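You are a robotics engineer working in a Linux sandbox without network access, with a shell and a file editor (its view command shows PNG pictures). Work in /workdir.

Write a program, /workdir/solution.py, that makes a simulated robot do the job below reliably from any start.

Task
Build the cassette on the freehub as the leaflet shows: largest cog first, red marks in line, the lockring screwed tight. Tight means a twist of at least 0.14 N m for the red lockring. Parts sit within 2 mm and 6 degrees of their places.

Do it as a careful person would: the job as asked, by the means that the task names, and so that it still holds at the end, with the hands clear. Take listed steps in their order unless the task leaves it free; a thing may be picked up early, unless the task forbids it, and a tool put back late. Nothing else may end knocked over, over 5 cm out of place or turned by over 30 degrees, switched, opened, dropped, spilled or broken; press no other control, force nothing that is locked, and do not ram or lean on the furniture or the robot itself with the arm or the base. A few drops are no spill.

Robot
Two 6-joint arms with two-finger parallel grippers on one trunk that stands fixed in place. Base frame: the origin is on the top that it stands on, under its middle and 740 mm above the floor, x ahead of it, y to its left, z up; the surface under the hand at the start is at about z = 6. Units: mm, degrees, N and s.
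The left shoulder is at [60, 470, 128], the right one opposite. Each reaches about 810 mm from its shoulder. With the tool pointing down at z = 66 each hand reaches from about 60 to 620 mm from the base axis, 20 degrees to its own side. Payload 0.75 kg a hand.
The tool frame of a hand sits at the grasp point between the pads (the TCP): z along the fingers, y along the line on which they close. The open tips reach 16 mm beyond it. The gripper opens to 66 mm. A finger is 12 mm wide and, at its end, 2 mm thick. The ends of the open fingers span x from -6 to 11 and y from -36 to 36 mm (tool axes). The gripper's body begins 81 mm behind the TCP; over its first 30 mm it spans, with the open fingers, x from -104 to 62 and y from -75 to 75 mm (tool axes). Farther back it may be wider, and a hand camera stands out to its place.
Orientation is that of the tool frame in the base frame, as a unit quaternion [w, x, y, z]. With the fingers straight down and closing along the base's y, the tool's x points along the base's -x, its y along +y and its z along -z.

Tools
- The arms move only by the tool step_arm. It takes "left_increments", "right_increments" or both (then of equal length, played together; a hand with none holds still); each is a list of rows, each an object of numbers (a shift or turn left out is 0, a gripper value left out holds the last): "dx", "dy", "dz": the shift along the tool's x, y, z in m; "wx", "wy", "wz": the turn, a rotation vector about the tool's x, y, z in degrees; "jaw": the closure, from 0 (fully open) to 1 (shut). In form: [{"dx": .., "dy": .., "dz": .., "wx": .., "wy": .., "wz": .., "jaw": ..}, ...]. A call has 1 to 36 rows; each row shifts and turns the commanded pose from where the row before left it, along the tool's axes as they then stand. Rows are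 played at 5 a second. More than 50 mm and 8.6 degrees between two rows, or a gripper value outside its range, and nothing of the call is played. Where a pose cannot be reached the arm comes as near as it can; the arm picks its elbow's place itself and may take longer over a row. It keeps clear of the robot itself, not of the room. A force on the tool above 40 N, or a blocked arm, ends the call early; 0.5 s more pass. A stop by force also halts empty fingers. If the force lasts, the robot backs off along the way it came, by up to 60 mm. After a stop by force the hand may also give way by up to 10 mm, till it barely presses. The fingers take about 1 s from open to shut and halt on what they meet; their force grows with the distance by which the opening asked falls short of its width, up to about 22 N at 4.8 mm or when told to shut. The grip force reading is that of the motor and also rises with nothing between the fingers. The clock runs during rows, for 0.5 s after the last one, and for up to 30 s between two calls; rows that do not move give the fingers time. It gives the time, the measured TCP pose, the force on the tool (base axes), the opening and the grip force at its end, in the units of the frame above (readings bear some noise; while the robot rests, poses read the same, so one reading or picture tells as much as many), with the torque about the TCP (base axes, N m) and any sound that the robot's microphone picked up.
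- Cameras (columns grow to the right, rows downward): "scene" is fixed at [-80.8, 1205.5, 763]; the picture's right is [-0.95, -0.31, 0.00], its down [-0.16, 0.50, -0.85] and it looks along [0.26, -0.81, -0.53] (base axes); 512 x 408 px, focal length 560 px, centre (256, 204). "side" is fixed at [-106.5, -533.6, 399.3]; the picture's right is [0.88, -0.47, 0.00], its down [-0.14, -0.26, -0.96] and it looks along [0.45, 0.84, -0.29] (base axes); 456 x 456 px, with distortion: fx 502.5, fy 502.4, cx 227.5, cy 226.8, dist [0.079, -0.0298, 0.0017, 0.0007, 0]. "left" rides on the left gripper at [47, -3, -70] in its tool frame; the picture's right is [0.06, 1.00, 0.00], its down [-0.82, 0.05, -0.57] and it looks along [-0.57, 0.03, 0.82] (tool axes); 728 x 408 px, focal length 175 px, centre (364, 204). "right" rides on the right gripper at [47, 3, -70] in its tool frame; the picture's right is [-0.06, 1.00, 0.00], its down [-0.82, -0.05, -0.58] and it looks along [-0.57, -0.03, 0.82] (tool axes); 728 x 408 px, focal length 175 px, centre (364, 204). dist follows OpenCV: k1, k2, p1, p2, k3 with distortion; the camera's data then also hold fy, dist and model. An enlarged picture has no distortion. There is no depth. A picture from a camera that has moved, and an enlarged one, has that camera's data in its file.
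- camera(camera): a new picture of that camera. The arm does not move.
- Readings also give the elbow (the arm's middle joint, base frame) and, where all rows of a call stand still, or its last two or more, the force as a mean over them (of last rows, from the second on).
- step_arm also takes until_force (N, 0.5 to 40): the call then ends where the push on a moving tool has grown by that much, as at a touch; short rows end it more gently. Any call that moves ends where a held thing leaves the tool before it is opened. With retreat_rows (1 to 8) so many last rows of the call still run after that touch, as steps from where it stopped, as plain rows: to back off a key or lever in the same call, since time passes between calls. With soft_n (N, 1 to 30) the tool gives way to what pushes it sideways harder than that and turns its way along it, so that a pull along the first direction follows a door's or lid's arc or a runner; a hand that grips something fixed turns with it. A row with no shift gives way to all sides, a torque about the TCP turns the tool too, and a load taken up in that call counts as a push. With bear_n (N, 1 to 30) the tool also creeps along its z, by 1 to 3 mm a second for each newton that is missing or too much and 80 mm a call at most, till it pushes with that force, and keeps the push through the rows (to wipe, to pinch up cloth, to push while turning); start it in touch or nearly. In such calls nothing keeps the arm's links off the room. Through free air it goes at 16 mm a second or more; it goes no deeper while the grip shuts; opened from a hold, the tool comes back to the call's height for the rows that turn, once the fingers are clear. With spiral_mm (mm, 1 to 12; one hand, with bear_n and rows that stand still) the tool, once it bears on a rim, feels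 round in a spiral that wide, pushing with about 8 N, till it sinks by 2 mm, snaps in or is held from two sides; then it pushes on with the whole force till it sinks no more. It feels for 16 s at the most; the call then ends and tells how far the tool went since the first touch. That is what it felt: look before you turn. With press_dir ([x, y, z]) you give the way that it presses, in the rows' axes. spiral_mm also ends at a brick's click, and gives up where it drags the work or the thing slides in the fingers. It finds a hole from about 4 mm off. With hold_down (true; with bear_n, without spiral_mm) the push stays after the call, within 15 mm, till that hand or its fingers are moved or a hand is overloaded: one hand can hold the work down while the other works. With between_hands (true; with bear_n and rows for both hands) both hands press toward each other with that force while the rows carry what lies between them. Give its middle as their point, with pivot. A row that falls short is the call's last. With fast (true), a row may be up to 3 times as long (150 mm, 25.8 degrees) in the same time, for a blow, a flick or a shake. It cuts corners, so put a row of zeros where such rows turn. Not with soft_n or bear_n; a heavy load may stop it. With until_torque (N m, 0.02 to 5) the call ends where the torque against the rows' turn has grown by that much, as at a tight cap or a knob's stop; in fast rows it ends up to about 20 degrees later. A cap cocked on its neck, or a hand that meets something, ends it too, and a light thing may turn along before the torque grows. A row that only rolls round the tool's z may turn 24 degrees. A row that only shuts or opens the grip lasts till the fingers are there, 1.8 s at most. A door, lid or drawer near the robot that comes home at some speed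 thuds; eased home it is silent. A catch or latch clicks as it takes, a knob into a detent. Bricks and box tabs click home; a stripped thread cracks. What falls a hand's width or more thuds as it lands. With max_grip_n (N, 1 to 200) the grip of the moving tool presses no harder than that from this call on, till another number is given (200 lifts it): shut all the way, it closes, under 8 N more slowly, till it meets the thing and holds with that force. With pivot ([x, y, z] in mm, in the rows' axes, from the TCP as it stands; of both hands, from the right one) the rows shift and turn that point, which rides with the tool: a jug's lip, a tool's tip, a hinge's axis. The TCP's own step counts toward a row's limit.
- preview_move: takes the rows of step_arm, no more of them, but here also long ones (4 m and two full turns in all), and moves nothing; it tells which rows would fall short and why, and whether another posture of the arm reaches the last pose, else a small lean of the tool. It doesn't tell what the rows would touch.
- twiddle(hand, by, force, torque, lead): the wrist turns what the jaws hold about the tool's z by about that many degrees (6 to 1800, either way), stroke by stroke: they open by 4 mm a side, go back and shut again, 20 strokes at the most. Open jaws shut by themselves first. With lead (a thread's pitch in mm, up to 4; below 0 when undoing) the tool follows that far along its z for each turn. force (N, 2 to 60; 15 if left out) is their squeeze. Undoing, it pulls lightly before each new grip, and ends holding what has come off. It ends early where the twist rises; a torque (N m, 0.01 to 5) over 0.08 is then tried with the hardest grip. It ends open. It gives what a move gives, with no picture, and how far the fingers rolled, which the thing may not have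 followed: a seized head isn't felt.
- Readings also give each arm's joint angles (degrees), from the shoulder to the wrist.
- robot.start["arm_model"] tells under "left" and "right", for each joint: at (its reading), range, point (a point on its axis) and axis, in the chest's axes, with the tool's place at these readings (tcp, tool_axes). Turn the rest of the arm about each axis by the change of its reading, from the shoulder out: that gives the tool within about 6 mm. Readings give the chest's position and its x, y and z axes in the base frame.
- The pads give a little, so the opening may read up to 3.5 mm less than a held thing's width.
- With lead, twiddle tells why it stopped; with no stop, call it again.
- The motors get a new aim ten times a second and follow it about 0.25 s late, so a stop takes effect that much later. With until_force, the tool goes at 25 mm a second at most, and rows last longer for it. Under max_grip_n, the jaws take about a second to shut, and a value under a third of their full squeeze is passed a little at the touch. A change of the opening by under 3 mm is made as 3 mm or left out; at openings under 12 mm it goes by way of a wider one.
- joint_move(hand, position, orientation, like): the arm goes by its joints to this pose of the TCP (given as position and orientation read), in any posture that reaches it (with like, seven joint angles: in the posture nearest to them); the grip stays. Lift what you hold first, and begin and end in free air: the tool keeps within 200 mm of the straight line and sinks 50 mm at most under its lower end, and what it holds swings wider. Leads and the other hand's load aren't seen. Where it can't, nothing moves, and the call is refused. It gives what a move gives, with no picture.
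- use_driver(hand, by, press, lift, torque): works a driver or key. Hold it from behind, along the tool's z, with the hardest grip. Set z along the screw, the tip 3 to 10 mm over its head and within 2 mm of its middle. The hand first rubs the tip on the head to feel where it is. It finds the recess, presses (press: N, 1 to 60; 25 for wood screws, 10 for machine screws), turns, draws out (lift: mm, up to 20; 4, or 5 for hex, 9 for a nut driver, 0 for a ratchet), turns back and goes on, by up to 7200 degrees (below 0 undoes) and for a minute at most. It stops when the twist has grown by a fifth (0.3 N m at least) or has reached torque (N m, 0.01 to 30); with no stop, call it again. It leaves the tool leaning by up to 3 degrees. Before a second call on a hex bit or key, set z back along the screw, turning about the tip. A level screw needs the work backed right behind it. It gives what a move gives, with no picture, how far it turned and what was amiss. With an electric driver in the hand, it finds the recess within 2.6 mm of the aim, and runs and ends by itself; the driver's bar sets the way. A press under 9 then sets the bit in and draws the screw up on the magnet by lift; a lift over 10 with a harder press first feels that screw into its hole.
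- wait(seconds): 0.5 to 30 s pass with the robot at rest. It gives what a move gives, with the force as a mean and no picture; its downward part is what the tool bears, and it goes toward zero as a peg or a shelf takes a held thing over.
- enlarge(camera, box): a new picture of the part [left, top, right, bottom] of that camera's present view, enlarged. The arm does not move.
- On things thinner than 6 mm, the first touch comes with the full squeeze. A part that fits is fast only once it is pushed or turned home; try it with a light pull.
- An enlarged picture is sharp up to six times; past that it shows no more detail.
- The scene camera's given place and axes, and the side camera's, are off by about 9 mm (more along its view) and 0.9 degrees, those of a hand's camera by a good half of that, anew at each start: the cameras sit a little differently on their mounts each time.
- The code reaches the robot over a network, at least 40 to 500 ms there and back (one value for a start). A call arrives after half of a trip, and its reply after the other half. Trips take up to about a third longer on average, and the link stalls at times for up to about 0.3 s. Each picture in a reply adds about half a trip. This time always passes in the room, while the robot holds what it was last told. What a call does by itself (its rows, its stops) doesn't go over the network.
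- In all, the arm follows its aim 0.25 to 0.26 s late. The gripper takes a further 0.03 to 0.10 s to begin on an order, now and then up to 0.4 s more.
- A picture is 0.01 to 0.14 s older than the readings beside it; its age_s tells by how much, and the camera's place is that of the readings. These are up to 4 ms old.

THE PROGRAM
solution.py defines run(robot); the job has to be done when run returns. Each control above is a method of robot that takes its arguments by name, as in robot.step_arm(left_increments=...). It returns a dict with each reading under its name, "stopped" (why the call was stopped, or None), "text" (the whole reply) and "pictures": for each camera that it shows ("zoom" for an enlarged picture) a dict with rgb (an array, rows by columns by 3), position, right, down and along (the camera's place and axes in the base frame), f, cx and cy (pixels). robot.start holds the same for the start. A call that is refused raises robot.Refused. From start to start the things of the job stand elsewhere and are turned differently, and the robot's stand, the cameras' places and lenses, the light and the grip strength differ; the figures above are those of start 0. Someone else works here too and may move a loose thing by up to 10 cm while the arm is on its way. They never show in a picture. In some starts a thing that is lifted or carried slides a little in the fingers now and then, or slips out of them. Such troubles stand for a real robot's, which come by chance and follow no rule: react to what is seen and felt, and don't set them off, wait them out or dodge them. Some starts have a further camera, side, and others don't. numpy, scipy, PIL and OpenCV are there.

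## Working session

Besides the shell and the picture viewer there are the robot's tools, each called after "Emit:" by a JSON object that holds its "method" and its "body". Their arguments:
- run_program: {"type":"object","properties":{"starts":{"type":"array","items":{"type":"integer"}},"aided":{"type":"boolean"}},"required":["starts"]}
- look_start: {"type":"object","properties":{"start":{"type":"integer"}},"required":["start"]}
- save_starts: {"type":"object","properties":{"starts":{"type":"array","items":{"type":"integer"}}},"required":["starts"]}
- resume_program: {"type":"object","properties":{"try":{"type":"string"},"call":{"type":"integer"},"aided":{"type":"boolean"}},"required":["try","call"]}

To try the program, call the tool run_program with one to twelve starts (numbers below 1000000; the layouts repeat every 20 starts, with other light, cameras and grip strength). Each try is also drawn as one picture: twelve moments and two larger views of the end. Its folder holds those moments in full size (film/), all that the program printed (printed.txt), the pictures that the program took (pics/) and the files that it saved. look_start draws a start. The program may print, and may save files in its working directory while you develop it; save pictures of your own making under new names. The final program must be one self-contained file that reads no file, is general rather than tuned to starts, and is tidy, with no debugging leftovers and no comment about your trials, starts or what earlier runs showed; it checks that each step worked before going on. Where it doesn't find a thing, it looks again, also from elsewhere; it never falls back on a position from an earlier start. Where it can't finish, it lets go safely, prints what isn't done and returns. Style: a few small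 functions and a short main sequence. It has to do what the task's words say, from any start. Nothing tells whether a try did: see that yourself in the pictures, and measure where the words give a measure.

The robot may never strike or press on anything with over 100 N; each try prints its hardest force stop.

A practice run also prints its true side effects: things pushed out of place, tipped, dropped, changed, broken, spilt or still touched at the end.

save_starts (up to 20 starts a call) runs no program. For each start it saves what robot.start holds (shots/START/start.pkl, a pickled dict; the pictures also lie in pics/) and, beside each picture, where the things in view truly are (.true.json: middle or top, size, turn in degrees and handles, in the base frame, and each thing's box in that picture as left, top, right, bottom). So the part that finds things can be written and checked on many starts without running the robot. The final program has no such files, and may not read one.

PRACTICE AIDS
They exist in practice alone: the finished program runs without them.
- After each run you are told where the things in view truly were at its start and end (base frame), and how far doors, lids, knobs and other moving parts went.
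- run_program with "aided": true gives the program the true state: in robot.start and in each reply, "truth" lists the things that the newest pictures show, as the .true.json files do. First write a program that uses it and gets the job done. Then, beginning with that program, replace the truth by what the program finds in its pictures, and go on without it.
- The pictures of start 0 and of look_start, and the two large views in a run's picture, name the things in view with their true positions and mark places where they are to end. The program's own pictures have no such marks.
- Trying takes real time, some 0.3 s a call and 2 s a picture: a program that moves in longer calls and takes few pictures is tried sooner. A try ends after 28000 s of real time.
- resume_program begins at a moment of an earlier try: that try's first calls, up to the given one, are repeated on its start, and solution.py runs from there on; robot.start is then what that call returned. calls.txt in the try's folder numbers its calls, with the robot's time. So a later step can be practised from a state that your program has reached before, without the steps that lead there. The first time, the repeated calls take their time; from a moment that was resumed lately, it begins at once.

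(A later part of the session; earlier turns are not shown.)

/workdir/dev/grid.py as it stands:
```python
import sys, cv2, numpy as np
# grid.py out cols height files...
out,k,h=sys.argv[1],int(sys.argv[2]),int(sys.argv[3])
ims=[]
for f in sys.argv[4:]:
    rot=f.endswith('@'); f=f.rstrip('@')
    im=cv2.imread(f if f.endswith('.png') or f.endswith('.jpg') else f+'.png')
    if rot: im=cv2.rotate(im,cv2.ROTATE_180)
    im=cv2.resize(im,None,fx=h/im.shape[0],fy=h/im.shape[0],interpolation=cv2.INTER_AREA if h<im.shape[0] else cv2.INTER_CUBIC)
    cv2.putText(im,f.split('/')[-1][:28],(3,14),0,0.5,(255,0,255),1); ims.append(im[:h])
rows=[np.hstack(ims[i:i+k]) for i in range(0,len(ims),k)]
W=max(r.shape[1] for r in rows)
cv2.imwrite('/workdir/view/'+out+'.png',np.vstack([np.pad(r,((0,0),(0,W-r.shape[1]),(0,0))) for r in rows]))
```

```bash
cd /workdir && cat v2/dbg.py v2/mk.sh v2/lg.sh v2/sm.py
```

```text
# ---------------- dev only
import pickle, time
np.set_printoptions(precision=2, suppress=True, linewidth=200)
LAST={}; COUNT=[0]; VERB=[0]; CALLS=[0]
def V(M): return offset(M,np.eye(4))
_fit=Picture.fit
def _dfit(self,outline,W,*a,**k):
    W2,q=_fit(self,outline,W,*a,**k); LAST.update(pic=self,outline=outline,W=W2,q=q); return W2,q
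Picture.fit=_dfit
_init=Picture.__init__
def _dinit(self,shot,lens): _init(self,shot,lens); self.raw=shot['rgb']
Picture.__init__=_dinit
def overlay(pic,outline,W,im=None):
    if im is None:
        im=pic.raw[...,::-1].copy(); m=np.isnan(pic.image[...,0]); im[m]=(im[m]*.7+[40,0,0]).astype('u1')
    e=outline(apply(inv(W),pic.lens[:3,3])); u,n,at,seen,found,glow=pic.edges(e,W,2)
    for (x,y),g,s in zip(u,found&(abs(at)<1),seen):
        if s and 0<=x<im.shape[1]-1 and 0<=y<im.shape[0]-1: cv2.circle(im,(int(round(x)),int(round(y))),1,(0,255,0) if g else (255,0,255),-1)
    return im
_locate=Picture.locate
def _dlocate(self,part,*a,**k):
    W,q=_locate(self,part,*a,**k); LAST.update(pic=self,outline=part.outline,W=W,q=q); return W,q
Picture.locate=_dlocate
def snap(name):
    COUNT[0]+=1; cv2.imwrite(f'{COUNT[0]:03d}_{name}.jpg',overlay(LAST['pic'],LAST['outline'],LAST['W']))
def side(robot,name,X,half=60,cam='side'):
    if cam not in robot.start['pictures']: cam='scene'
    w=robot.start['pictures'][cam]; p=Picture(w,lens_pose(w)); u=p.pixels(np.array(X,float)); h=half*w['f']/norm(p.lens[:3,3]-X); H,W=w['rgb'].shape[:2]
    r=robot.enlarge(camera=cam,box=[int(v) for v in (max(0,u[0]-h),max(0,u[1]-h),min(W,u[0]+h),min(H,u[1]+h))])
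    COUNT[0]+=1; cv2.imwrite(f'{COUNT[0]:03d}_{name}.jpg',r['pictures']['zoom']['rgb'][...,::-1])
    return r
_note=Hand.note
def _dnote(self,reply):
    self.reply=reply; CALLS[0]+=1
    if reply.get('stopped'): LOG('   STOP',self.side,reply['stopped'],reply[self.side+'_position'])
    return _note(self,reply)
Hand.note=_dnote
def txt(r): return [l for l in r['text'].split('\n') if not l.startswith(('left','right','chest','time'))]
def state(h,tag):
    r=h.reply; s=h.side
    print(tag,'t',r['time'],'p',h.read[:3,3],'lag',offset(h.read,h.aim),'F',r[s+'_wrist_force'],'gap',h.gap,r[s+'_finger_force'],txt(r))
def pack(pic): return dict(jpg=cv2.imencode('.png',pic.raw)[1],mask=cv2.imencode('.png',np.isnan(pic.image[...,0]).astype('u1'))[1],f=pic.f,centre=pic.centre,lens=pic.lens)
def unpack(d):
    p=Picture(dict(rgb=cv2.imdecode(d['jpg'],1),f=d['f'],cx=d['centre'][0]+.5,cy=d['centre'][1]+.5),d['lens']); p.image[cv2.imdecode(d['mask'],0)>0]=np.nan; return p
def keep(tag,pic,**kw):
    with open('kept.pkl','ab') as f: pickle.dump(dict(tag=tag,pic=pack(pic),**kw),f)
def kept(path):
    out=[]
    with open(path,'rb') as f:
        while True:
            try: out.append(pickle.load(f))
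            except EOFError: return out
_snap=snap
def LOG(*a,snap=None):
    if snap: _snap(snap)
    with open('log.txt','a') as f: print(*a,f'#{COUNT[0]}' if snap else '',file=f)
KEEP=keep
PARTS=[99]
cd /workdir/v2 && cat a_base.py b_job.py dbg.py "$@" > ../solution.py && python -m py_compile ../solution.py && echo ok
# lg.sh run pattern : filtered logs of a run's tries
for d in /workdir/runs/$1_start*; do echo "== $d"; grep -E "$2" $d/log.txt | sed -E 's/ +/ /g; s/\[ /[/g' | cut -c1-${3:-120}; done
import sys,re,glob
def nums(l): return [float(x) for x in re.findall(r'-?\d+\.\d*',l[l.index('['):l.index(']')])]
for d in sorted(glob.glob(f'/workdir/runs/{sys.argv[1]}_start*'),key=lambda d:int(d.split('start')[1])):
    print('==',d[14:]); out=[]; t=''
    for l in open(d+'/log.txt'):
        n=re.search(r'#(\d+)',l); n='#'+n.group(1) if n else ''
        m=re.match(r'(\d+-tooth cog|spacer|gold shim|lockring) (\d+) ([\d.]+) (\d+)',l); s=l.strip()
        if m:
            if m.group(2)=='0': out.append(['\n'+m.group(1)[:2],'c'+m.group(4)])
            else: out[-1].append('|')
        elif not out:
            if s.startswith(('STOP','FAIL')): print(s[:100])
        elif s.startswith('lifted'): v=nums(l); out[-1].append(f'z{v[2]:.1f}'+(f'/t{(v[3]**2+v[4]**2)**.5:.0f}' if abs(v[3])+abs(v[4])>3 else ''))
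        elif s.startswith('no grip'): out[-1].append('NOGRIP')
        elif s.startswith('STOP'): out[-1].append('DROP' if 'left the tool' in s else 'STOP:'+s[30:80])
        elif s.startswith('RELEASE'): v=nums(l); out[-1].append(f'm{(v[0]**2+v[1]**2)**.5:.2f}k{s.split()[-1]}')
        elif s.startswith('SEAT'): out[-1].append('s'+l[l.index(']')+1:].split()[0]+n)
        elif s.startswith('HUNG'): v=nums(l); out[-1].append(f'H({v[0]:.0f},{v[1]:.0f},{v[2]:.0f},t{(v[3]**2+v[4]**2)**.5:.0f})'+l[l.index(']')+1:].split()[0])
        elif s.startswith('press 7'): out[-1].append('PRESS')
        elif s.startswith('scan'): out[-1].append('scan'+l[l.index(']')+1:].split()[0]+n)
        elif s.startswith(('found','near')) and float(l[l.index(']')+1:].split()[0])<.65: out[-1].append(s[:4]+l[l.index(']')+1:].split()[0]+n)
        elif s.startswith(('FAILED','DONE','!')): out.append(['\n'+s])
    quiet=len(sys.argv)>2
    for o in out:
        line=' '.join(o)
        if quiet and len(o)==5 and o[4][0]=='s': print(o[0][1:]+'✓',end=' ')
        else: print(line if not quiet else line+'\n',end='')
    print()
```

```bash
cd /workdir && sh v2/lg.sh 037 "LAG|REFUSED" 160 | head -60; echo; head -70 runs/037_start0/log.txt | sed -E 's/ +/ /g; s/\[ /[/g' | cut -c1-150
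```

```text
== /workdir/runs/037_start0
 LAG left [2.53 -3.21 19.78 -2.09 -0.9 0.05] [364.6 -28.4 38.5 56.76 156.04 -7.7 ] [-0.5 -1.1 -7.5] 
 LAG left [3. -3.9 23.1 -2.2 -1.27 0.18] [361.6 -24.5 40.4 57.85 157.82 -5.41] [-2.5 2.8 -4.3] 
 LAG left [-0.8 0.6 21.9 -2.19 -1.35 -0.04] [330.8 -0.6 178.1 -0.7 173.83 -19.78] [0.2 -0.1 -6. ] 
 LAG left [0.5 -0.7 24.6 -2.76 -1.69 -0.03] [329.5 0.7 175.4 -0.7 174.27 -18.95] [2.3 -3.5 -6.8] 
 LAG left [0.1 -0.8 23.9 -2.42 -1.46 -0.04] [329.9 0.8 176.1 -0.7 173.99 -19.45] [4.7 -7.2 -3.7] 
== /workdir/runs/037_start1
 LAG left [2.49 -2.83 17.06 -1.63 -0.89 -0.13] [366.5 -73.2 32.9 51.4 145.76 -17.34] [6.2 -15. -1.1] 
 LAG left [3.72 -4.7 16.33 -1.75 -1.08 0.18] [367. -74.8 26.2 51.57 145.02 -17.77] [-5.1 10.3 -0.7] 
 LAG left [5. -4.4 26.3 -2.11 -1.39 -0.08] [361.9 -70.4 29.5 52.54 147.03 -15.7 ] [-1.2 -1.7 -5.5] 
 LAG left [2. -6.8 26.7 -2.54 -1.21 -0.03] [359.9 -63.6 27.8 53.51 149.05 -13.09] [-0.2 -1.1 -6.2] 
 LAG left [16.88 -1.63 18.64 -26.73 20.62 -19.15] [352.1 -70.4 61.3 -17.48 145.98 5.83] [-2. 6.3 0. ] 
 LAG left [12.24 -5.48 25.51 -28.16 21.21 -19.29] [354.4 -66.7 55.8 -17.3 145.42 7.65] [0.7 -1.9 -3.1] 
 LAG left [-7.72 -1.07 3.57 14.62 -7.02 34.12] [354.8 -67.1 58.3 -46.14 151.67 -3.39] [-4.7 12.3 1.8] 
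 LAG left [1.2 -2.8 17. -1.59 -0.72 -0.07] [353.6 -64.3 41.3 -45.88 152.02 -0.97] [4.4 -10.7 0.4] 
 LAG left [-4.94 -5.21 10.3 10.32 -9.24 33.23] [351.8 -63.4 36.7 -47.28 151.35 -0.16] [-4.4 13.2 2.9] 
 LAG left [-3.53 -5.83 4.35 9.5 -8.07 28.22] [348.6 -61.9 57.3 -53.24 147.24 -1.44] [-2.8 8. 2. ] 
 LAG left [1.4 -3.2 17.3 -1.64 -0.7 0.11] [347.2 -58.7 40. -52.66 147.57 0.96] [4.7 -12.4 0.2] 
 LAG left [-0.54 -9.96 11.18 5.51 -9.55 26.77] [345.4 -58.2 35.6 -54.23 146.25 1.59] [0.9 -3.9 5.9] 
 LAG left [-2.08 -5.6 4.37 9.83 -8.23 29.27] [347.1 -61.9 57.2 -52.69 147.81 -1.44] [-5.2 14.5 0. ] 
 LAG left [1.5 -3.6 21.3 -1.87 -0.66 -0.03] [345.6 -58.3 35.9 -52.21 147.98 1.28] [7.3 -22. 0.2] 
 LAG left [0.7 -8.35 11.2 5.83 -9.38 27.52] [344.1 -59.6 35.5 -54.27 146.36 1.44] [-2.1 6.1 5.6] 
 LAG left [0.02 -3.95 18.1 -1.82 -1.13 -0.32] [342.4 -60.4 43.4 87.78 124.06 13.66] [6.1 -15. -0.8] 
 LAG left [-1.47 -6.21 17.65 -2.57 -0.8 -0.14] [343.4 -60.9 39.9 87.4 123.05 13.29] [1.1 -1.1 -0.2] 
 LAG left [1.02 -4.4 21.69 -2.08 -1. -0.19] [343. -59.1 40.2 121.16 105.35 8.32] [8.5 -18.6 -1.6] 
 LAG left [1.63 -4.32 20.15 -2.31 -1.03 0.06] [343.2 -59.4 33.9 121.2 104.61 8.13] [7.2 -18.1 0.4] 
 LAG left [-3.63 -4.55 4.17 7.6 -7.6 26.83] [348. -62.4 57.3 -55.71 145.18 -1.91] [-1.8 4.4 1.6] 
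 LAG left [-3.35 -8.47 0.01 4.56 -8.93 25.62] [347.5 -58.9 46.6 -56.76 144.53 0. ] [-1.6 7.4 1.8] 
== /workdir/runs/037_start11
== /workdir/runs/037_start13
 LAG left [-0.22 -3.52 15.81 -1.98 -0.16 -0.11] [251.1 34.6 53.3 -0.18 179.86 3.24] [1. -1.3 -7.8] 
 LAG left [2. -5. 20. -2.18 -0.92 0.1 ] [249.1 39.6 58.3 -0. -179.07 -6.63] [0.5 -1.5 -7.5] 
 LAG left [2.68 -5.92 14.86 -2.26 -0.72 0.18] [245. 43.4 32.1 -116.54 -135.49 -2.68] [-2. 3.8 -4.3] 
 LAG left [2.34 -4.9 19.76 -2.32 -0.97 0.18] [245.4 42.6 45.7 -116.37 -134.91 -1.25] [-0.2 -0.9 -8.3] 
 LAG left [2.4 -5.2 18.2 -2.04 -0.97 0.08] [243. 47.8 52.5 -115.1 -133.25 -2.64] [0.2 -2.8 -7. ] 
 LAG left [1.03 -7.41 16.31 -2.34 -0.59 -0.1 ] [239.1 43. 38.5 -54.84 -171.17 -3.24] [1.4 -0.9 -4.6] 
 LAG left [3.55 -4.86 18.34 -2.26 -1.31 0.09] [238.1 42.7 27.7 -55.55 -170.96 -2.16] [3.4 -7.5 -5.8] 
 LAG left [2.25 -6.3 14.68 -2.11 -0.95 0.04] [238.5 42.7 20.5 55.53 169.64 2.14] [-1.1 2.2 -3.5] 
 LAG left [4.2 -6.2 18.3 -2.32 -0.81 0.07] [234.1 49. 31.4 -56.1 -170.83 -5.39] [0.1 -1.9 -6.8] 
 LAG left [2.8 -7. 17.7 -1.96 -0.8 -0.11] [231.3 56. 38.7 -55.54 -169.47 -7.86] [0.9 -1.8 -7.3] 
 LAG left [0.95 -6.48 15.88 -2.21 -0.52 0.04] [240.4 43. 38.7 -89.01 -155.76 -3.05] [1.9 -2.6 -5.6] 
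 LAG left [3.22 -5.68 17.98 -2.27 -0.74 0.24] [239.6 44.6 27.6 -89.49 -155.49 -2.69] [2.3 -6.1 -6.4] 
 LAG left [3.58 -5.15 18.65 -2.17 -0.75 0.17] [238.2 46.3 43.4 89.32 155.82 4.13] [-0.1 -1.1 -7.4] 
 LAG left [2.4 -6.1 19.5 -2.3 -0.79 -0.15] [235.8 52.4 48.9 -88.58 -154.84 -6.61] [0.9 -2.7 -7.4] 
 LAG left [3.89 -4.31 15.29 -2.25 -1.04 -0.12] [237.7 45.6 29.9 -88.21 -155.17 -2.5 ] [0.4 0.9 -5.9] 
 LAG left [1.97 -6.42 18.98 -2.62 -0.95 -0.11] [236.8 44.5 44.4 -88.9 -155.57 -2.33] [0.4 -2.1 -6.6] 
 LAG left [1.8 -5.9 18.4 -2.3 -0.79 -0.27] [235. 50.4 51. -87.62 -154.14 -4.79] [1. -2. -7.3] 
 LAG left [1.5 -6.2 17.83 -2.17 -0.97 0.03] [239.3 48.6 44.6 -88.71 -155.25 -3.93] [1.9 -5.2 -6.3] 
 LAG left [1.6 -5.6 17.6 -2.15 -0.75 0.03] [237.7 54.2 52. -87.91 -153.66 -6.2 ] [0.1 -1.6 -7.5] 
 LAG left [1.05 -4.87 17.35 -2.17 -0.93 0.12] [238.4 47.1 37.5 -88.34 -155.89 -2.87] [4.4 -7.9 -5.2] 
 LAG left [0.38 -4.66 15.43 -1.87 -0.72 -0.08] [238.6 46.7 29.5 88.71 156.06 3.41] [7.3 -12.2 -3.8] 
 LAG left [2.24 -4.91 19.72 -2.26 -1.08 0.02] [236.6 50.6 37.9 -88.18 -155.12 -5.36] [0.2 -1.6 -7.3] 
 LAG left [2.5 -7. 18.4 -2.21 -0.86 -0.08] [234.1 57.6 44.5 -87.17 -153.48 -7.6 ] [-0.2 -1.5 -7.8] 
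 LAG left [3.87 -5.62 17.51 -2.38 -0.86 0.08] [243.7 57.5 34. -88.74 -154.32 -3.74] [0.7 -2. -7.4] 
 LAG left [2.8 -6.4 18.5 -2.06 -1.06 0.14] [240.9 63.9 40.5 -87.95 -152.46 -5.64] [0.7 -1.6 -8.2] 
 LAG left [2.22 -4.95 17.83 -2.16 -0.79 -0.33] [241.2 62. 37.4 -134.08 117.83 2.14] [0.9 -0.9 -8.2] 
 LAG left [2.7 -6. 18.7 -2.05 -0.94 -0.1 ] [238.5 68. 43.7 -133.43 117.08 5.33] [0.5 -1.7 -8.2] 
 LAG left [2.07 -5.13 15.07 -1.74 -0.91 0.12] [242.4 64. 29.7 -134.59 117.61 1.43] [1.8 -6.6 -6. ] 
 LAG left [1.99 -5.74 17.68 -2.36 -1. -0.1 ] [241.5 65.3 40.9 -134.57 117.08 3.03] [0.9 -1.4 -6.7] 
 LAG left [2.1 -6. 16. -2.15 -0.72 -0.09] [239.4 71.3 49.9 -133.73 116.17 6.03] [1.8 -3.6 -7.1] 

hub [310.3 221.92 72.86 -0. 0. 2.72] 0.95 #1
 stock gold shim [301.57 31.56 18.92 0.63 -0.47 0. ] 1.36 
 stock 19-tooth cog [237.83 357.35 21.95 -0. 0.13 -5.69] 1.0 
 stock spacer [369.02 106.21 21.24 0.12 0.45 -0. ] 1.13 
 stock spacer [371.94 35.53 21.31 0.39 0.2 -0. ] 1.13 
 stock spacer [298.47 103.07 20.93 0.35 -0.01 0. ] 1.0 
 stock spacer [227.88 100.64 21.98 0.25 0.42 -0. ] 1.1 
 stock 12-tooth cog [343.08 361.87 21.46 0.06 -0.13 9.31] 0.98 
 stock spacer [233.2 38.27 20.19 0.77 0.05 0. ] 1.11 
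 stock 18-tooth cog [456.63 148.53 22.42 -0.48 -0.09 1.12] 0.99 
 stock 16-tooth cog [449.11 359.06 20.25 -0.4 -0.07 -1.91] 1.0 
 stock 15-tooth cog [460.23 48.44 23.51 -0.71 0.02 5.07] 1.0 
 stock 11-tooth cog [452.93 253.75 21.25 -0.36 -0.26 -0.96] 0.95 
 stock 17-tooth cog [346.65 463.03 19.52 -1.07 -0.18 8.37] 1.0 
 stock 13-tooth cog [241.5 458.71 18.84 -1.01 -0.33 2.32] 0.98 
 stock spacer [368.34 -31.01 20.4 0.52 0.46 0. ] 1.14 
 stock spacer [297.64 -33.76 20.7 0.54 0.46 -0. ] 0.96 
 stock 14-tooth cog [452.48 462.48 19.25 -1.31 -0.37 -4.71] 1.0 
 stock spacer [230.76 -27.87 22.97 1.24 0.46 0. ] 1.01 
 found [292.59 35.35 19.41 0.82 -0.42 0. ] 1.42 #2
gold shim 0 60.0 17 
 found [296.93 36.87 21.93 0.32 -0.12 -0. ] 1.43 #3
 near [297.26 36.4 22.76 0.37 -0.07 0. ] 1.39 grip [0. -0. -0.] 
 near [297.24 36.56 23.02 0.38 -0.14 -0. ] 1.38 grip [0.06 0.05 -0. ] #4
 down True 8.0 [0.04 0.35 -0.38] [3.5 -4.9 -0.1] 
 lifted [-0.15 -0.12 7.58 0.37 -0.24 -0.11] 1.12 40.0 #5
 held [-0.04 -0.1 7.4 0.32 -0.4 0.01] 1.01 #6
 hub [309.54 219.65 72.86 -0.18 -0.05 2.74] 0.95 miss [0.39 3.07 11.01 0.16 -0.1 -0.1 ] 31 
 held [-0.34 -0.08 7.86 0.42 -0.17 0.01] 1.13 
 hub [309.42 219.34 72.97 -0.05 -0.07 2.81] 0.96 miss [-0.33 0.45 0.08 -0.13 0.37 0.05] 35 #7
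 held [-0.35 -0.1 7.92 0.44 -0.29 0.01] 0.98 
 hub [309.4 219.53 72.99 -0.15 -0.05 2.77] 0.95 miss [0.09 -0.04 0.12 0.11 0.24 0.09] 44 
 RELEASE gold shim [0.09 -0.04 0.12 0.11 0.24 0.09] up 1.5 tool [-0.48 0.47 2.85] 2 
 hub [310.13 221.48 72.93 -0. 0. 2.69] 0.96 
 SEAT gold shim [0.03 -0.2 -0.32 0.16 -0.14 -0. ] 0.54 #8
19-tooth cog 0 127.1 48 
 found [243.48 356.8 21.51 -0.62 -0.35 -5.11] 1.0 #9
 under [-0.56 0.91 -0.92 0.2 0.21 0.16] 
 pried [-0.75 -3. 1.17 8.25 -1.36 1.24] 49.2 
 stays [-0.91 -3.37 0.71 8.31 -1.3 1.19] 
 near [243.58 353.09 22.19 7.4 -2.07 -3.57] 0.94 grip [0. -0. -44.13] 
 near [243.9 353.5 22.01 7.48 -2.31 -3.49] 0.89 grip [0.83 0.12 -43.41] #10
 down False 3.6 [-0.05 0. -1.21] [3.2 -3. -4.5] 
 lifted [-0. -27.85 -0.53 7.22 0.32 39.95] 0.88 22.1 #11
 deepen 4.0 True [1.15 -0.25 -0.05 -0.19 -0.32 -0. ] [-2.4 1. 3.2] 
 deep [-0.13 -27.95 3.73 -1.03 -0.97 39.65] 0.89 
 held [-0.2 -28. 1.85 1.2 -0.91 39.45] 0.84 #12
 hub [310.58 218.53 72.68 -0.18 -0.31 2.66] 0.95 miss [0.05 2.82 9.48 2.17 -0.45 -0.07] 87 
 held [-0.3 -27.95 1.92 1.21 -0.93 39.38] 0.88 
 hub [310.23 218.35 72.6 -0.2 -0.34 2.65] 0.87 miss [0.35 0.38 -0.66 -0.05 0.44 -0.05] 115 #13
 held [-0.3 -27.96 1.9 1.23 -0.92 39.36] 0.88 
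 hub [310.21 218.2 73.03 -0.21 -0.28 2.63] 0.87 miss [0.03 0.14 -0.77 0.01 0.49 -0.06] 137 
 RELEASE 19-tooth cog [0.03 0.14 -0.77 0.01 0.49 -0.06] up 2.0 tool [-1.5 1.03 -36.79] 2 
 hub [310.24 221.7 72.79 0. 0. 2.63] 0.88 
 SEAT 19-tooth cog [-0.15 -0.03 0.06 0.02 -0.16 1.2 ] 0.99 #14
spacer 0 298.9 141 
 found [368.18 -33.77 21.93 -0.11 0.36 0. ] 1.17 #15
 near [369.15 -33.01 21.92 -0.2 0.02 0. ] 1.15 grip [-6.63 -18.22 -39.63] 
 near [369.25 -32.99 21.91 -0.14 -0.05 -0. ] 1.12 grip [-6.59 -18.58 -39.64] #16
 down True 8.0 [-0.17 0.21 0.2 ] [-0.3 -2.1 6.2] 
 LAG left [2.53 -3.21 19.78 -2.09 -0.9 0.05] [364.6 -28.4 38.5 56.76 156.04 -7.7 ] [-0.5 -1.1 -7.5] 
 no grip 40.0 
 LAG left [3. -3.9 23.1 -2.2 -1.27 0.18] [361.6 -24.5 40.4 57.85 157.82 -5.41] [-2.5 2.8 -4.3] 
spacer 1 324.4 158 
 found [368.07 -32.61 16.15 -1.56 -16.56 -0.18] 0.55 #17
 LAG left [-0.8 0.6 21.9 -2.19 -1.35 -0.04] [330.8 -0.6 178.1 -0.7 173.83 -19.78] [0.2 -0.1 -6. ] 
 LAG left [0.5 -0.7 24.6 -2.76 -1.69 -0.03] [329.5 0.7 175.4 -0.7 174.27 -18.95] [2.3 -3.5 -6.8] 
 LAG left [0.1 -0.8 23.9 -2.42 -1.46 -0.04] [329.9 0.8 176.1 -0.7 173.99 -19.45] [4.7 -7.2 -3.7] 
FAILED the way of the left hand is blocked 
```

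```bash
cd /workdir && for s in 11 19; do echo == $s; grep -v stock runs/037_start$s/log.txt | sed -E 's/ +/ /g; s/\[ /[/g' | cut -c1-130 | head -75; done; nproc; ls runs/037_start11 | head -30
```

```text
== 11
hub [305.41 213.39 71.62 0. -0. 2.03] 0.95 #1
 found [290.38 23.96 20.5 0.61 4.27 0.02] 1.43 #2
gold shim 0 59.9 17 
 found [290.01 27.84 19.6 -0.04 0.16 0. ] 1.43 #3
 near [290.45 27.79 20.39 0.1 0.03 -0.01] 1.43 grip [0. -0. -0.] 
 near [290.59 27.79 20.49 0.11 -0. -0. ] 1.43 grip [0.14 -0.13 -0. ] #4
 down True 8.0 [0.2 -0.04 0.01] [-0.5 -0.5 3.2] 
 lifted [0.96 0.03 8.37 -0.04 0.37 0. ] 1.41 39.8 #5
 held [0.99 0. 8.29 0.19 0.46 -0.02] 1.43 #6
 hub [306.07 212.16 71.67 -0.03 -0.24 2.2 ] 0.92 miss [-1.13 1.39 10.06 0.01 0.49 -0.16] 30 
 held [0.97 0. 8.32 0.25 0.46 -0.02] 1.43 
 hub [305.94 212.44 71.63 0. -0.36 2.16] 0.94 miss [0.4 -0.16 -0.22 0.38 -0.08 0.33] 48 #7
 RELEASE gold shim [0.4 -0.16 -0.22 0.38 -0.08 0.33] up 1.5 tool [0.14 -0.91 2.5 ] 1 
 hub [305.43 213.19 71.67 -0. -0. 2. ] 0.94 
 SEAT gold shim [0.13 0.23 -1. -0.04 -0.05 -0. ] 0.66 #8
19-tooth cog 0 134.7 52 
 found [242.28 351.88 21.13 0.05 -0.76 -5.72] 1.0 #9
 under [-0.8 0.19 -0.18 0.2 0.24 0.11] 
 pried [-0.04 -2.94 1.09 8.21 -1.23 4.37] 47.3 
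 stays [-0.09 -3.18 1.51 7.91 -1.24 4.13] 
 near [243.59 349.18 21.8 8.42 -2.59 -1.16] 1.0 grip [0. -0. -1.01] 
 near [243.7 349.32 21.79 8.44 -2.75 -0.96] 1.0 grip [-0.46 0.35 -1.37] #10
 down False 3.6 [-0.47 0.81 -0.76] [4.1 -1.1 1.8] 
 STOP left stopped in row 4 (left hand): the held thing left the tool; the commanded pose is now the measured one [244.6, 378.2, 4
 no grip 0.0 
19-tooth cog 1 203.6 95 
 found [243.3 338.64 20.3 19.94 1.63 4.18] 0.98 #11
 near [243.77 338.97 19.56 19.86 1.45 4.35] 0.95 grip [2.52 -0.77 -34. ] 
 near [243.64 339.06 19.3 20.04 1.54 4.36] 0.89 grip [2.5 -0.99 -33.86] #12
 down False 3.6 [1.89 -0.89 -0.05] [-0.2 0. 8.2] 
 lifted [1.56 -26.96 -3.11 19.76 5.74 38.44] 0.92 21.6 #13
 STOP left stopped in row 9 (left hand): the held thing left the tool; the commanded pose is now the measured one [309.1, 257.5, 1
 hub [305.52 213.24 71.7 0. 0. 2. ] 0.95 
 SEAT 19-tooth cog [-0.07 0.14 0.2 0.06 0.06 4.59] 0.08 #14
 HUNG [24.69 7.71 3.38 5.2 50.49 0.2 ] 0.28 #15
19-tooth cog 2 253.8 117 
 scan [221.27 218.1 1.04 -0.16 -0.35 2.95] 0.92 #16
 found [220.71 220.63 1.58 0.27 0.08 3.95] 1.0 #17
 near [219.92 220.78 1.32 0.33 0.12 4.03] 0.98 grip [0. 0. 3.95] 
 near [220.17 220.81 1.48 0.45 -0.12 4.15] 0.97 grip [0.06 0.04 4.03] #18
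 down False 2.9 [-1.81 0.8 -1.54] [4.7 -3.5 8.3] 
 lifted [-0.52 27.92 1.52 0.2 -0.19 -1.42] 0.95 22.2 #19
 held [-0.53 27.95 1.56 0.12 -0.22 -1.39] 0.86 #20
 hub [304.78 212.35 71.83 0.04 -0.2 2. ] 0.57 miss [0.11 1.21 11.95 -0.1 0.07 0.05] 135 
 held [-0.52 27.99 1.48 0.2 -0.15 -1.4 ] 0.9 
 hub [304.86 212.51 71.88 -0.02 -0.23 2. ] 0.52 miss [-0.04 -0.23 -0.05 0.17 -0.16 -0.42] 151 #21
 RELEASE 19-tooth cog [-0.04 -0.23 -0.05 0.17 -0.16 -0.42] up 1.5 tool [-0.06 -0.25 2.97] 1 
 hub [305.66 213.38 71.64 -0. 0. 2.01] 0.82 
 SEAT 19-tooth cog [-0.01 -0.02 0.6 0.31 -0.06 7.68] 0.05 #22
 HUNG [-0.4 -0.09 2.09 0.27 -0.53 -0.36] 0.89 #23
 press 7 [-0.29 -0.12 -0.52] [1.7 -1. 5.2] 
 press 1.5 [-0.12 0.72 -0.42] [0.1 -0.5 5.5] 
 press 0 [0.46 0.82 -0.02] [2.3 -2.8 7.4] 
 press -3 [0.03 0.78 -2.72] [-1. 0.9 18.1] 
 hub [305.58 213. 71.86 -0. -0. 2.02] 0.86 
 SEAT 19-tooth cog [0.03 -0.01 -0.38 -0.2 0.13 7.74] 0.06 #24
 HUNG [-0.16 -0.14 1.9 0.49 0.08 -0.02] 0.87 #25
 press 7 [0.25 0.91 -0.52] [-1.8 1.6 2.4] 
 press 1.5 [0.48 -0.22 1.08] [-5.4 5.8 -3.3] 
 press 0 [0.96 1.17 -0.42] [-2. 1.8 2. ] 
 press -3 [-0.52 1.62 -2.88] [1.2 -2.7 17.4] 
 hub [305.4 213.48 71.83 0. 0. 2.11] 0.88 
 SEAT 19-tooth cog [-0.02 -0.08 -0.67 -0.16 0.11 7.56] 0.07 #26
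 HUNG [-0.24 0.07 1.9 -0.39 -0.34 0.41] 0.84 #27
 press 7 [0.75 -0.36 1.27] [-5.7 5.7 -2.7] 
 press 1.5 [-0.28 -0.51 -0.13] [-0.6 -0.3 5.4] 
 press 0 [0.7 -0.53 -0.23] [-6.1 5.7 1. ] 
 press -3 [-0.48 0.35 -2.74] [-2.8 3.4 11.5] 
 hub [305.53 213.43 71.72 0. 0. 2.04] 0.86 
 SEAT 19-tooth cog [-0.08 0.02 -0.53 -0.07 -0.09 7.47] 0.09 #28
 HUNG [-0.13 -0.07 1.91 0.2 0.29 0.36] 0.83 #29
19-tooth cog 3 483.2 202 
 near [305.03 212.37 73.47 0.19 0.1 2.43] 0.99 grip [-0. -0. 2.4] 
 near [304.94 212.26 73.59 0.17 0.1 2.46] 0.97 grip [-0. -0.19 2.43] #30
 down True 3.6 [0.67 -0.74 -0.55] [0.3 -0.2 5. ] 
== 19
hub [311.33 219.36 70.88 0. -0. 2.52] 0.95 #1
 found [296.95 29.86 17.92 -1.53 -0.46 -0.01] 1.26 #2
gold shim 0 56.0 17 
 found [297.04 31.93 19.46 -0.2 0.34 0. ] 1.31 #3
 near [297.15 32.27 20.3 -0.21 -0.47 0.02] 1.43 grip [0. -0. -0.] 
 near [297.05 32.25 20.6 -0.21 -0.34 -0. ] 1.4 grip [-0.01 -0.81 -0. ] #4
 down True 8.0 [0.04 0.45 -0.34] [-1.7 4.1 2.3] 
 lifted [0.08 0.02 7.85 -0.27 0.36 -0. ] 1.26 40.0 #5
 held [0.07 0.01 7.82 -0.15 0.42 -0.01] 1.32 #6
 hub [310.76 217.38 71.32 -0.06 -0.16 2.52] 0.94 miss [0.82 2.43 11.41 -0.13 -0.02 -0. ] 32 
 held [0.06 0.02 7.84 -0.23 0.49 -0.01] 1.3 
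 hub [310.38 217.35 71.2 -0.03 -0.1 2.56] 0.94 miss [0.06 0. -0.25 -0.01 0.1 0.07] 47 #7
 RELEASE gold shim [0.06 0. -0.25 -0.01 0.1 0.07] up 1.5 tool [0.2 -0.48 2.64] 1 
 hub [311.38 219.06 71.16 0. 0. 2.63] 0.95 
 SEAT gold shim [-0.02 0. -1.37 -0.06 -0.22 -0. ] 0.7 #8
19-tooth cog 0 123.2 51 
 found [244.65 357.32 20.13 -0.08 0.02 -5.45] 1.0 #9
 under [0.15 0.08 0.43 0.14 -0.04 -0.06] 
 pried [-0.58 -3.06 1.24 10.42 -1.73 2.13] 47.0 
 stays [-0.69 -2.67 0.43 8.43 -1.41 2.26] 
 near [244.74 353.8 21.21 7.99 -1.69 -3.47] 0.99 grip [0. 0. -3.82] 
 near [244.79 353.75 21.14 7.98 -1.73 -3.43] 0.97 grip [-0.12 -1.08 -3.58] #10
 down False 3.6 [-0.95 0.87 -0.52] [-0.6 -0.3 11.4] 
 lifted [-0.48 -27.66 -0.93 8.94 -0.35 0.04] 0.97 21.9 #11
 deepen 5.3 True [-2.14 0.98 -0.23 0.25 0.48 0. ] [3.7 -0.3 4.9] 
 deep [-0.21 -27.88 4.95 -0.63 0.62 -0.03] 0.95 
 held [-0.09 -27.88 5.21 -0.99 0.64 0.08] 0.87 #12
 hub [311.8 217.24 70.85 0.02 -0.01 2.43] 0.79 miss [-0.54 2.6 6.17 -0.14 0.07 0.17] 97 
 held [-0.08 -27.89 5.07 -0.88 0.83 -0.04] 0.82 
 hub [311.59 217.32 71.15 -0.09 -0.2 2.31] 0.71 miss [0.25 -0.18 -0.72 0.19 0.46 0.3 ] 124 #13
 held [-0.1 -27.87 5.13 -0.85 0.88 -0.07] 0.87 
 hub [311.58 217.32 71.2 -0.04 -0.26 2.19] 0.7 miss [0.09 0.07 -1.03 0.28 0.56 0.27] 133 
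 RELEASE 19-tooth cog [0.09 0.07 -1.03 0.28 0.56 0.27] up 4.6 tool [1.12 -0.56 2.53] 2 
 hub [311.41 219.19 71.03 -0. -0. 2.53] 0.86 
 SEAT 19-tooth cog [0.02 -0.04 0. 0.04 -0.06 -3.82] 0.07 #14
 HUNG [-0.44 -0.04 -5.14 3.04 -8.66 -0.22] 0.87 #15
 press 7 [0.59 -0.81 1.09] [-4.3 4.8 0.1] 
 press 1.5 [-0.25 -0.85 -0.18] [0.5 -0.8 5.5] 
 press 0 [0.05 -0.54 0.98] [-7.2 7.4 -2.3] 
 press -3 [-0.05 -0.95 0. ] [1.7 -1.6 4.8] 
 hub [311.15 219.21 70.85 -0. 0. 2.62] 0.84 
 SEAT 19-tooth cog [-0.31 0.11 0.09 -0.09 -0.22 0.04] 0.99 #16
spacer 0 304.5 152 
 found [366.56 -39.32 20.53 -0.41 0.7 -0. ] 1.14 #17
 near [367.66 -38.5 21.33 -0.49 0.25 0. ] 1.14 grip [-6.98 -19.18 -39.59] 
 near [367.66 -38.52 21.5 -0.56 0.18 -0. ] 1.15 grip [-6.9 -19.64 -39.61] #18
 down False 8.0 [-0.09 -0.85 1.56] [1.7 -3.6 1.6] 
 LAG left [0.07 -5.6 19.61 -2.03 -0.63 -0.12] [362.8 -33.6 42. 55.79 152.57 -7.41] [1.2 -3.1 -8.1] 
 no grip 39.7 
 LAG left [2.3 -4.3 22.9 -1.91 -1.17 -0.03] [360.5 -29.3 44.1 56.55 154.24 -5.47] [-2.2 4.7 -5.3] 
spacer 1 334.5 174 
 found [360.86 -26.52 16.95 -30.23 -14.3 -0.32] 0.76 #19
 LAG left [2.36 -3.73 17.02 -1.66 -1.03 0.02] [358.9 -24.9 39.9 83.77 147.11 -9.53] [-2.5 4.8 -2.6] 
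 near [361.63 -25.81 17.89 -31.3 -15.4 -0.19] 0.99 grip [-7.26 -12.72 -59.13] 
 LAG left [2.69 -4.39 20.92 -2.03 -1.24 0.01] [358.6 -21.9 25.5 83.82 145.79 -8.97] [11.1 -18.1 -1.6] 
 near [361.67 -26.07 18.32 -29.68 -14.17 -0.92] 1.03 grip [-7.48 -14.41 -59.34] #20
 down False 8.0 [-0.18 -0.88 2.87] [-0.7 0.2 -1.5] 
 LAG left [2.89 -6.1 27.36 -2.35 -1.54 0.21] [360.7 -22.2 42.7 83.92 148.02 -8.55] [1.7 -2.4 -7.2] 
 no grip 39.4 
 LAG left [2.8 -5.6 22. -2.22 -1.11 0.03] [357.9 -16.6 45.7 85.04 149.86 -6.57] [-1.9 2.5 -7.3] 
spacer 2 368.7 198 
 found [359.59 -25.1 17.11 -28.92 -16.12 0.34] 1.0 #21
 LAG left [0.6 -3.74 21.15 -2.04 -1.13 -0.05] [359.5 -22.8 40.2 83.81 146.72 -9.01] [10.8 -18.1 -1.7] 
 near [360.03 -24.8 18.07 -30.43 -16.76 0.27] 0.96 grip [-7.26 -12.72 -59.14] 
 LAG left [2.52 -2.73 21.58 -2.1 -1.19 0.18] [357.4 -22.4 25. 84.08 145.96 -10.17] [11.2 -18. -2.4] 
 near [359.76 -24.96 17.85 -29.44 -16.57 0.03] 0.93 grip [-8.15 -14.18 -59.44] #22
 down False 8.0 [1.2 -0.34 2.21] [1.9 -3.8 -0.2] 
 LAG left [3.89 -4.69 27.44 -2.45 -1.82 0.23] [357.7 -23. 41.9 84.24 146.7 -9.53] [1.6 -1.2 -7.4] 
 no grip 40.0 
 LAG left [1.7 -3.1 18.9 -1.92 -1.03 -0.02] [356. -19.9 48. 85.19 148.39 -7.9 ] [-4.6 7.1 -3.5] 
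spacer 3 402.0 224 
 found [357.81 -22.51 16.35 -27.49 -16.08 0.54] 1.05 #23
 LAG left [1. -5.36 16.25 -1.64 -1.11 -0.1 ] [356.3 -20.2 40. 84.37 147.86 -8.9 ] [-0.4 0.9 -1.9] 
 near [358.19 -21.94 17.5 -28.72 -16.53 0.45] 1.05 grip [-6.74 -11.81 -59.19] 
 LAG left [3.53 -2.98 20.88 -2.23 -1.27 0.37] [355.3 -19.3 25.1 85. 146.96 -9.05] [12. -18.2 -0.9] 
2
001_hub.jpg
002_found.jpg
003_found.jpg
004_near.jpg
005_lifted.jpg
006_held.jpg
007_hubtop.jpg
008_seat.jpg
009_found.jpg
010_near.jpg
011_found.jpg
012_near.jpg
013_lifted.jpg
014_seat.jpg
015_hung.jpg
016_scan.jpg
017_found.jpg
018_near.jpg
019_lifted.jpg
020_held.jpg
021_hubtop.jpg
022_seat.jpg
023_hung.jpg
024_seat.jpg
025_hung.jpg
026_seat.jpg
027_hung.jpg
028_seat.jpg
029_hung.jpg
030_near.jpg
```

```bash
cd /workdir && d=runs/037_start11; python dev/grid.py out 3 400 $d/010_near.jpg $d/013_lifted.jpg $d/018_near.jpg $d/021_hubtop.jpg $d/023_hung.jpg $d/029_hung.jpg; grep -v stock $d/log.txt | sed -E 's/ +/ /g; s/\[ /[/g' | cut -c1-130 | tail -n +76 | head -40
```

```text
 lifted [1.67 27.98 3.65 0.37 0.26 -1.61] 0.87 22.2 #31
 held [1.66 27.98 3.68 0.35 0.2 -1.56] 0.82 #32
 hub [305.32 212.38 71.42 -0.2 -0.27 2.08] 0.5 miss [-0.08 1.22 8.99 0.36 0.31 0.02] 213 
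 held [1.45 27.97 3.61 0.29 0.4 -1.23] 0.88 
 hub [304.83 212.51 71.69 -0.16 -0.42 2.08] 0.48 miss [0.2 -0.21 -0.81 0.26 0.55 0.01] 242 #33
 held [1.4 27.96 3.65 0.27 0.41 -1.18] 0.89 
 hub [304.94 212.48 71.86 -0.08 -0.46 2.08] 0.48 miss [-0.14 0.01 -0.99 0.16 0.6 0.06] 247 
 RELEASE 19-tooth cog [-0.14 0.01 -0.99 0.16 0.6 0.06] up 3.3 tool [-0.17 -0.28 3.32] 2 
 hub [305.67 213.37 71.47 -0. -0. 1.99] 0.74 
 SEAT 19-tooth cog [-0.01 0.08 0.33 0.08 0.25 6.17] 0.09 #34
 HUNG [1.97 0.9 1.52 -3.32 7.34 -0.57] 0.87 #35
 press 7 [-0.54 -0.15 0.13] [-0.6 -0.2 4.6] 
 press 1.5 [-0.04 0.56 -0.86] [0.3 -0.6 5.3] 
 press 0 [-0.21 0.51 -0.87] [2.4 -1.3 7.3] 
 press -3 [-0.13 1.23 -3.74] [0.2 -0.9 18.5] 
 hub [305.83 213.21 71.65 -0. 0. 2.02] 0.74 
 SEAT 19-tooth cog [0.08 -0.14 0.47 0.06 0.09 7.72] 0.08 #36
 HUNG [1.51 0.41 1.59 -2.31 6.15 -2.43] 0.86 #37
 press 7 [0.62 0.2 -0.15] [2.1 -1.3 4.4] 
 press 1.5 [0.99 0.08 0.14] [-1.1 1.9 4.1] 
 press 0 [-0.88 0.14 -0.94] [9.7 -7.2 0.3] 
 press -3 [-0.77 0.7 -3.7 ] [-3.2 3.2 13.6] 
 hub [305.55 213.34 71.61 -0. 0. 1.99] 0.8 
 SEAT 19-tooth cog [0.07 -0.01 0.61 -0.13 -0.05 7.17] 0.09 #38
 HUNG [0.63 0.62 1.72 -2.06 1.87 -1.32] 0.87 #39
 press 7 [0.25 0.29 0.32] [-2.1 1.3 0.9] 
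 press 1.5 [-0.03 -0.65 0.31] [-1.6 2. 2.4] 
 press 0 [0.79 0.47 -0.29] [2.3 -2.1 7.2] 
 press -3 [0.73 0.89 -3.07] [-6.1 3.5 15.7] 
 hub [305.63 213.28 71.7 -0. -0. 2.04] 0.84 
 SEAT 19-tooth cog [0.09 0.05 -0.17 0.02 0.02 7.73] 0.07 #40
 HUNG [-0.18 0.02 1.83 -0.1 -0.13 -0.97] 0.87 #41
19-tooth cog 4 736.8 299 
 near [307.31 212.24 73.52 -0.15 -0.44 1.13] 0.99 grip [-0. -0. 1.08] 
 near [307.23 212.35 73.08 0.01 -0.5 1.27] 0.9 grip [-0.05 -0.32 1.13] #42
 down False 3.6 [0.12 0.11 -0.89] [2.9 -3.9 -4.5] 
 lifted [0.32 -27.48 3.97 -1.72 -0.19 -0.49] 0.81 23.1 #43
 held [0.3 -27.45 3.96 -1.57 -0.13 -0.49] 0.87 #44
 hub [308.13 211.61 69.37 -0.06 -0.05 2.04] 0.19 miss [-3.18 1.27 10.3 0.14 0.19 0.01] 317 
 held [0.24 -27.42 3.98 -1.6 -0.14 -0.76] 0.92 
```

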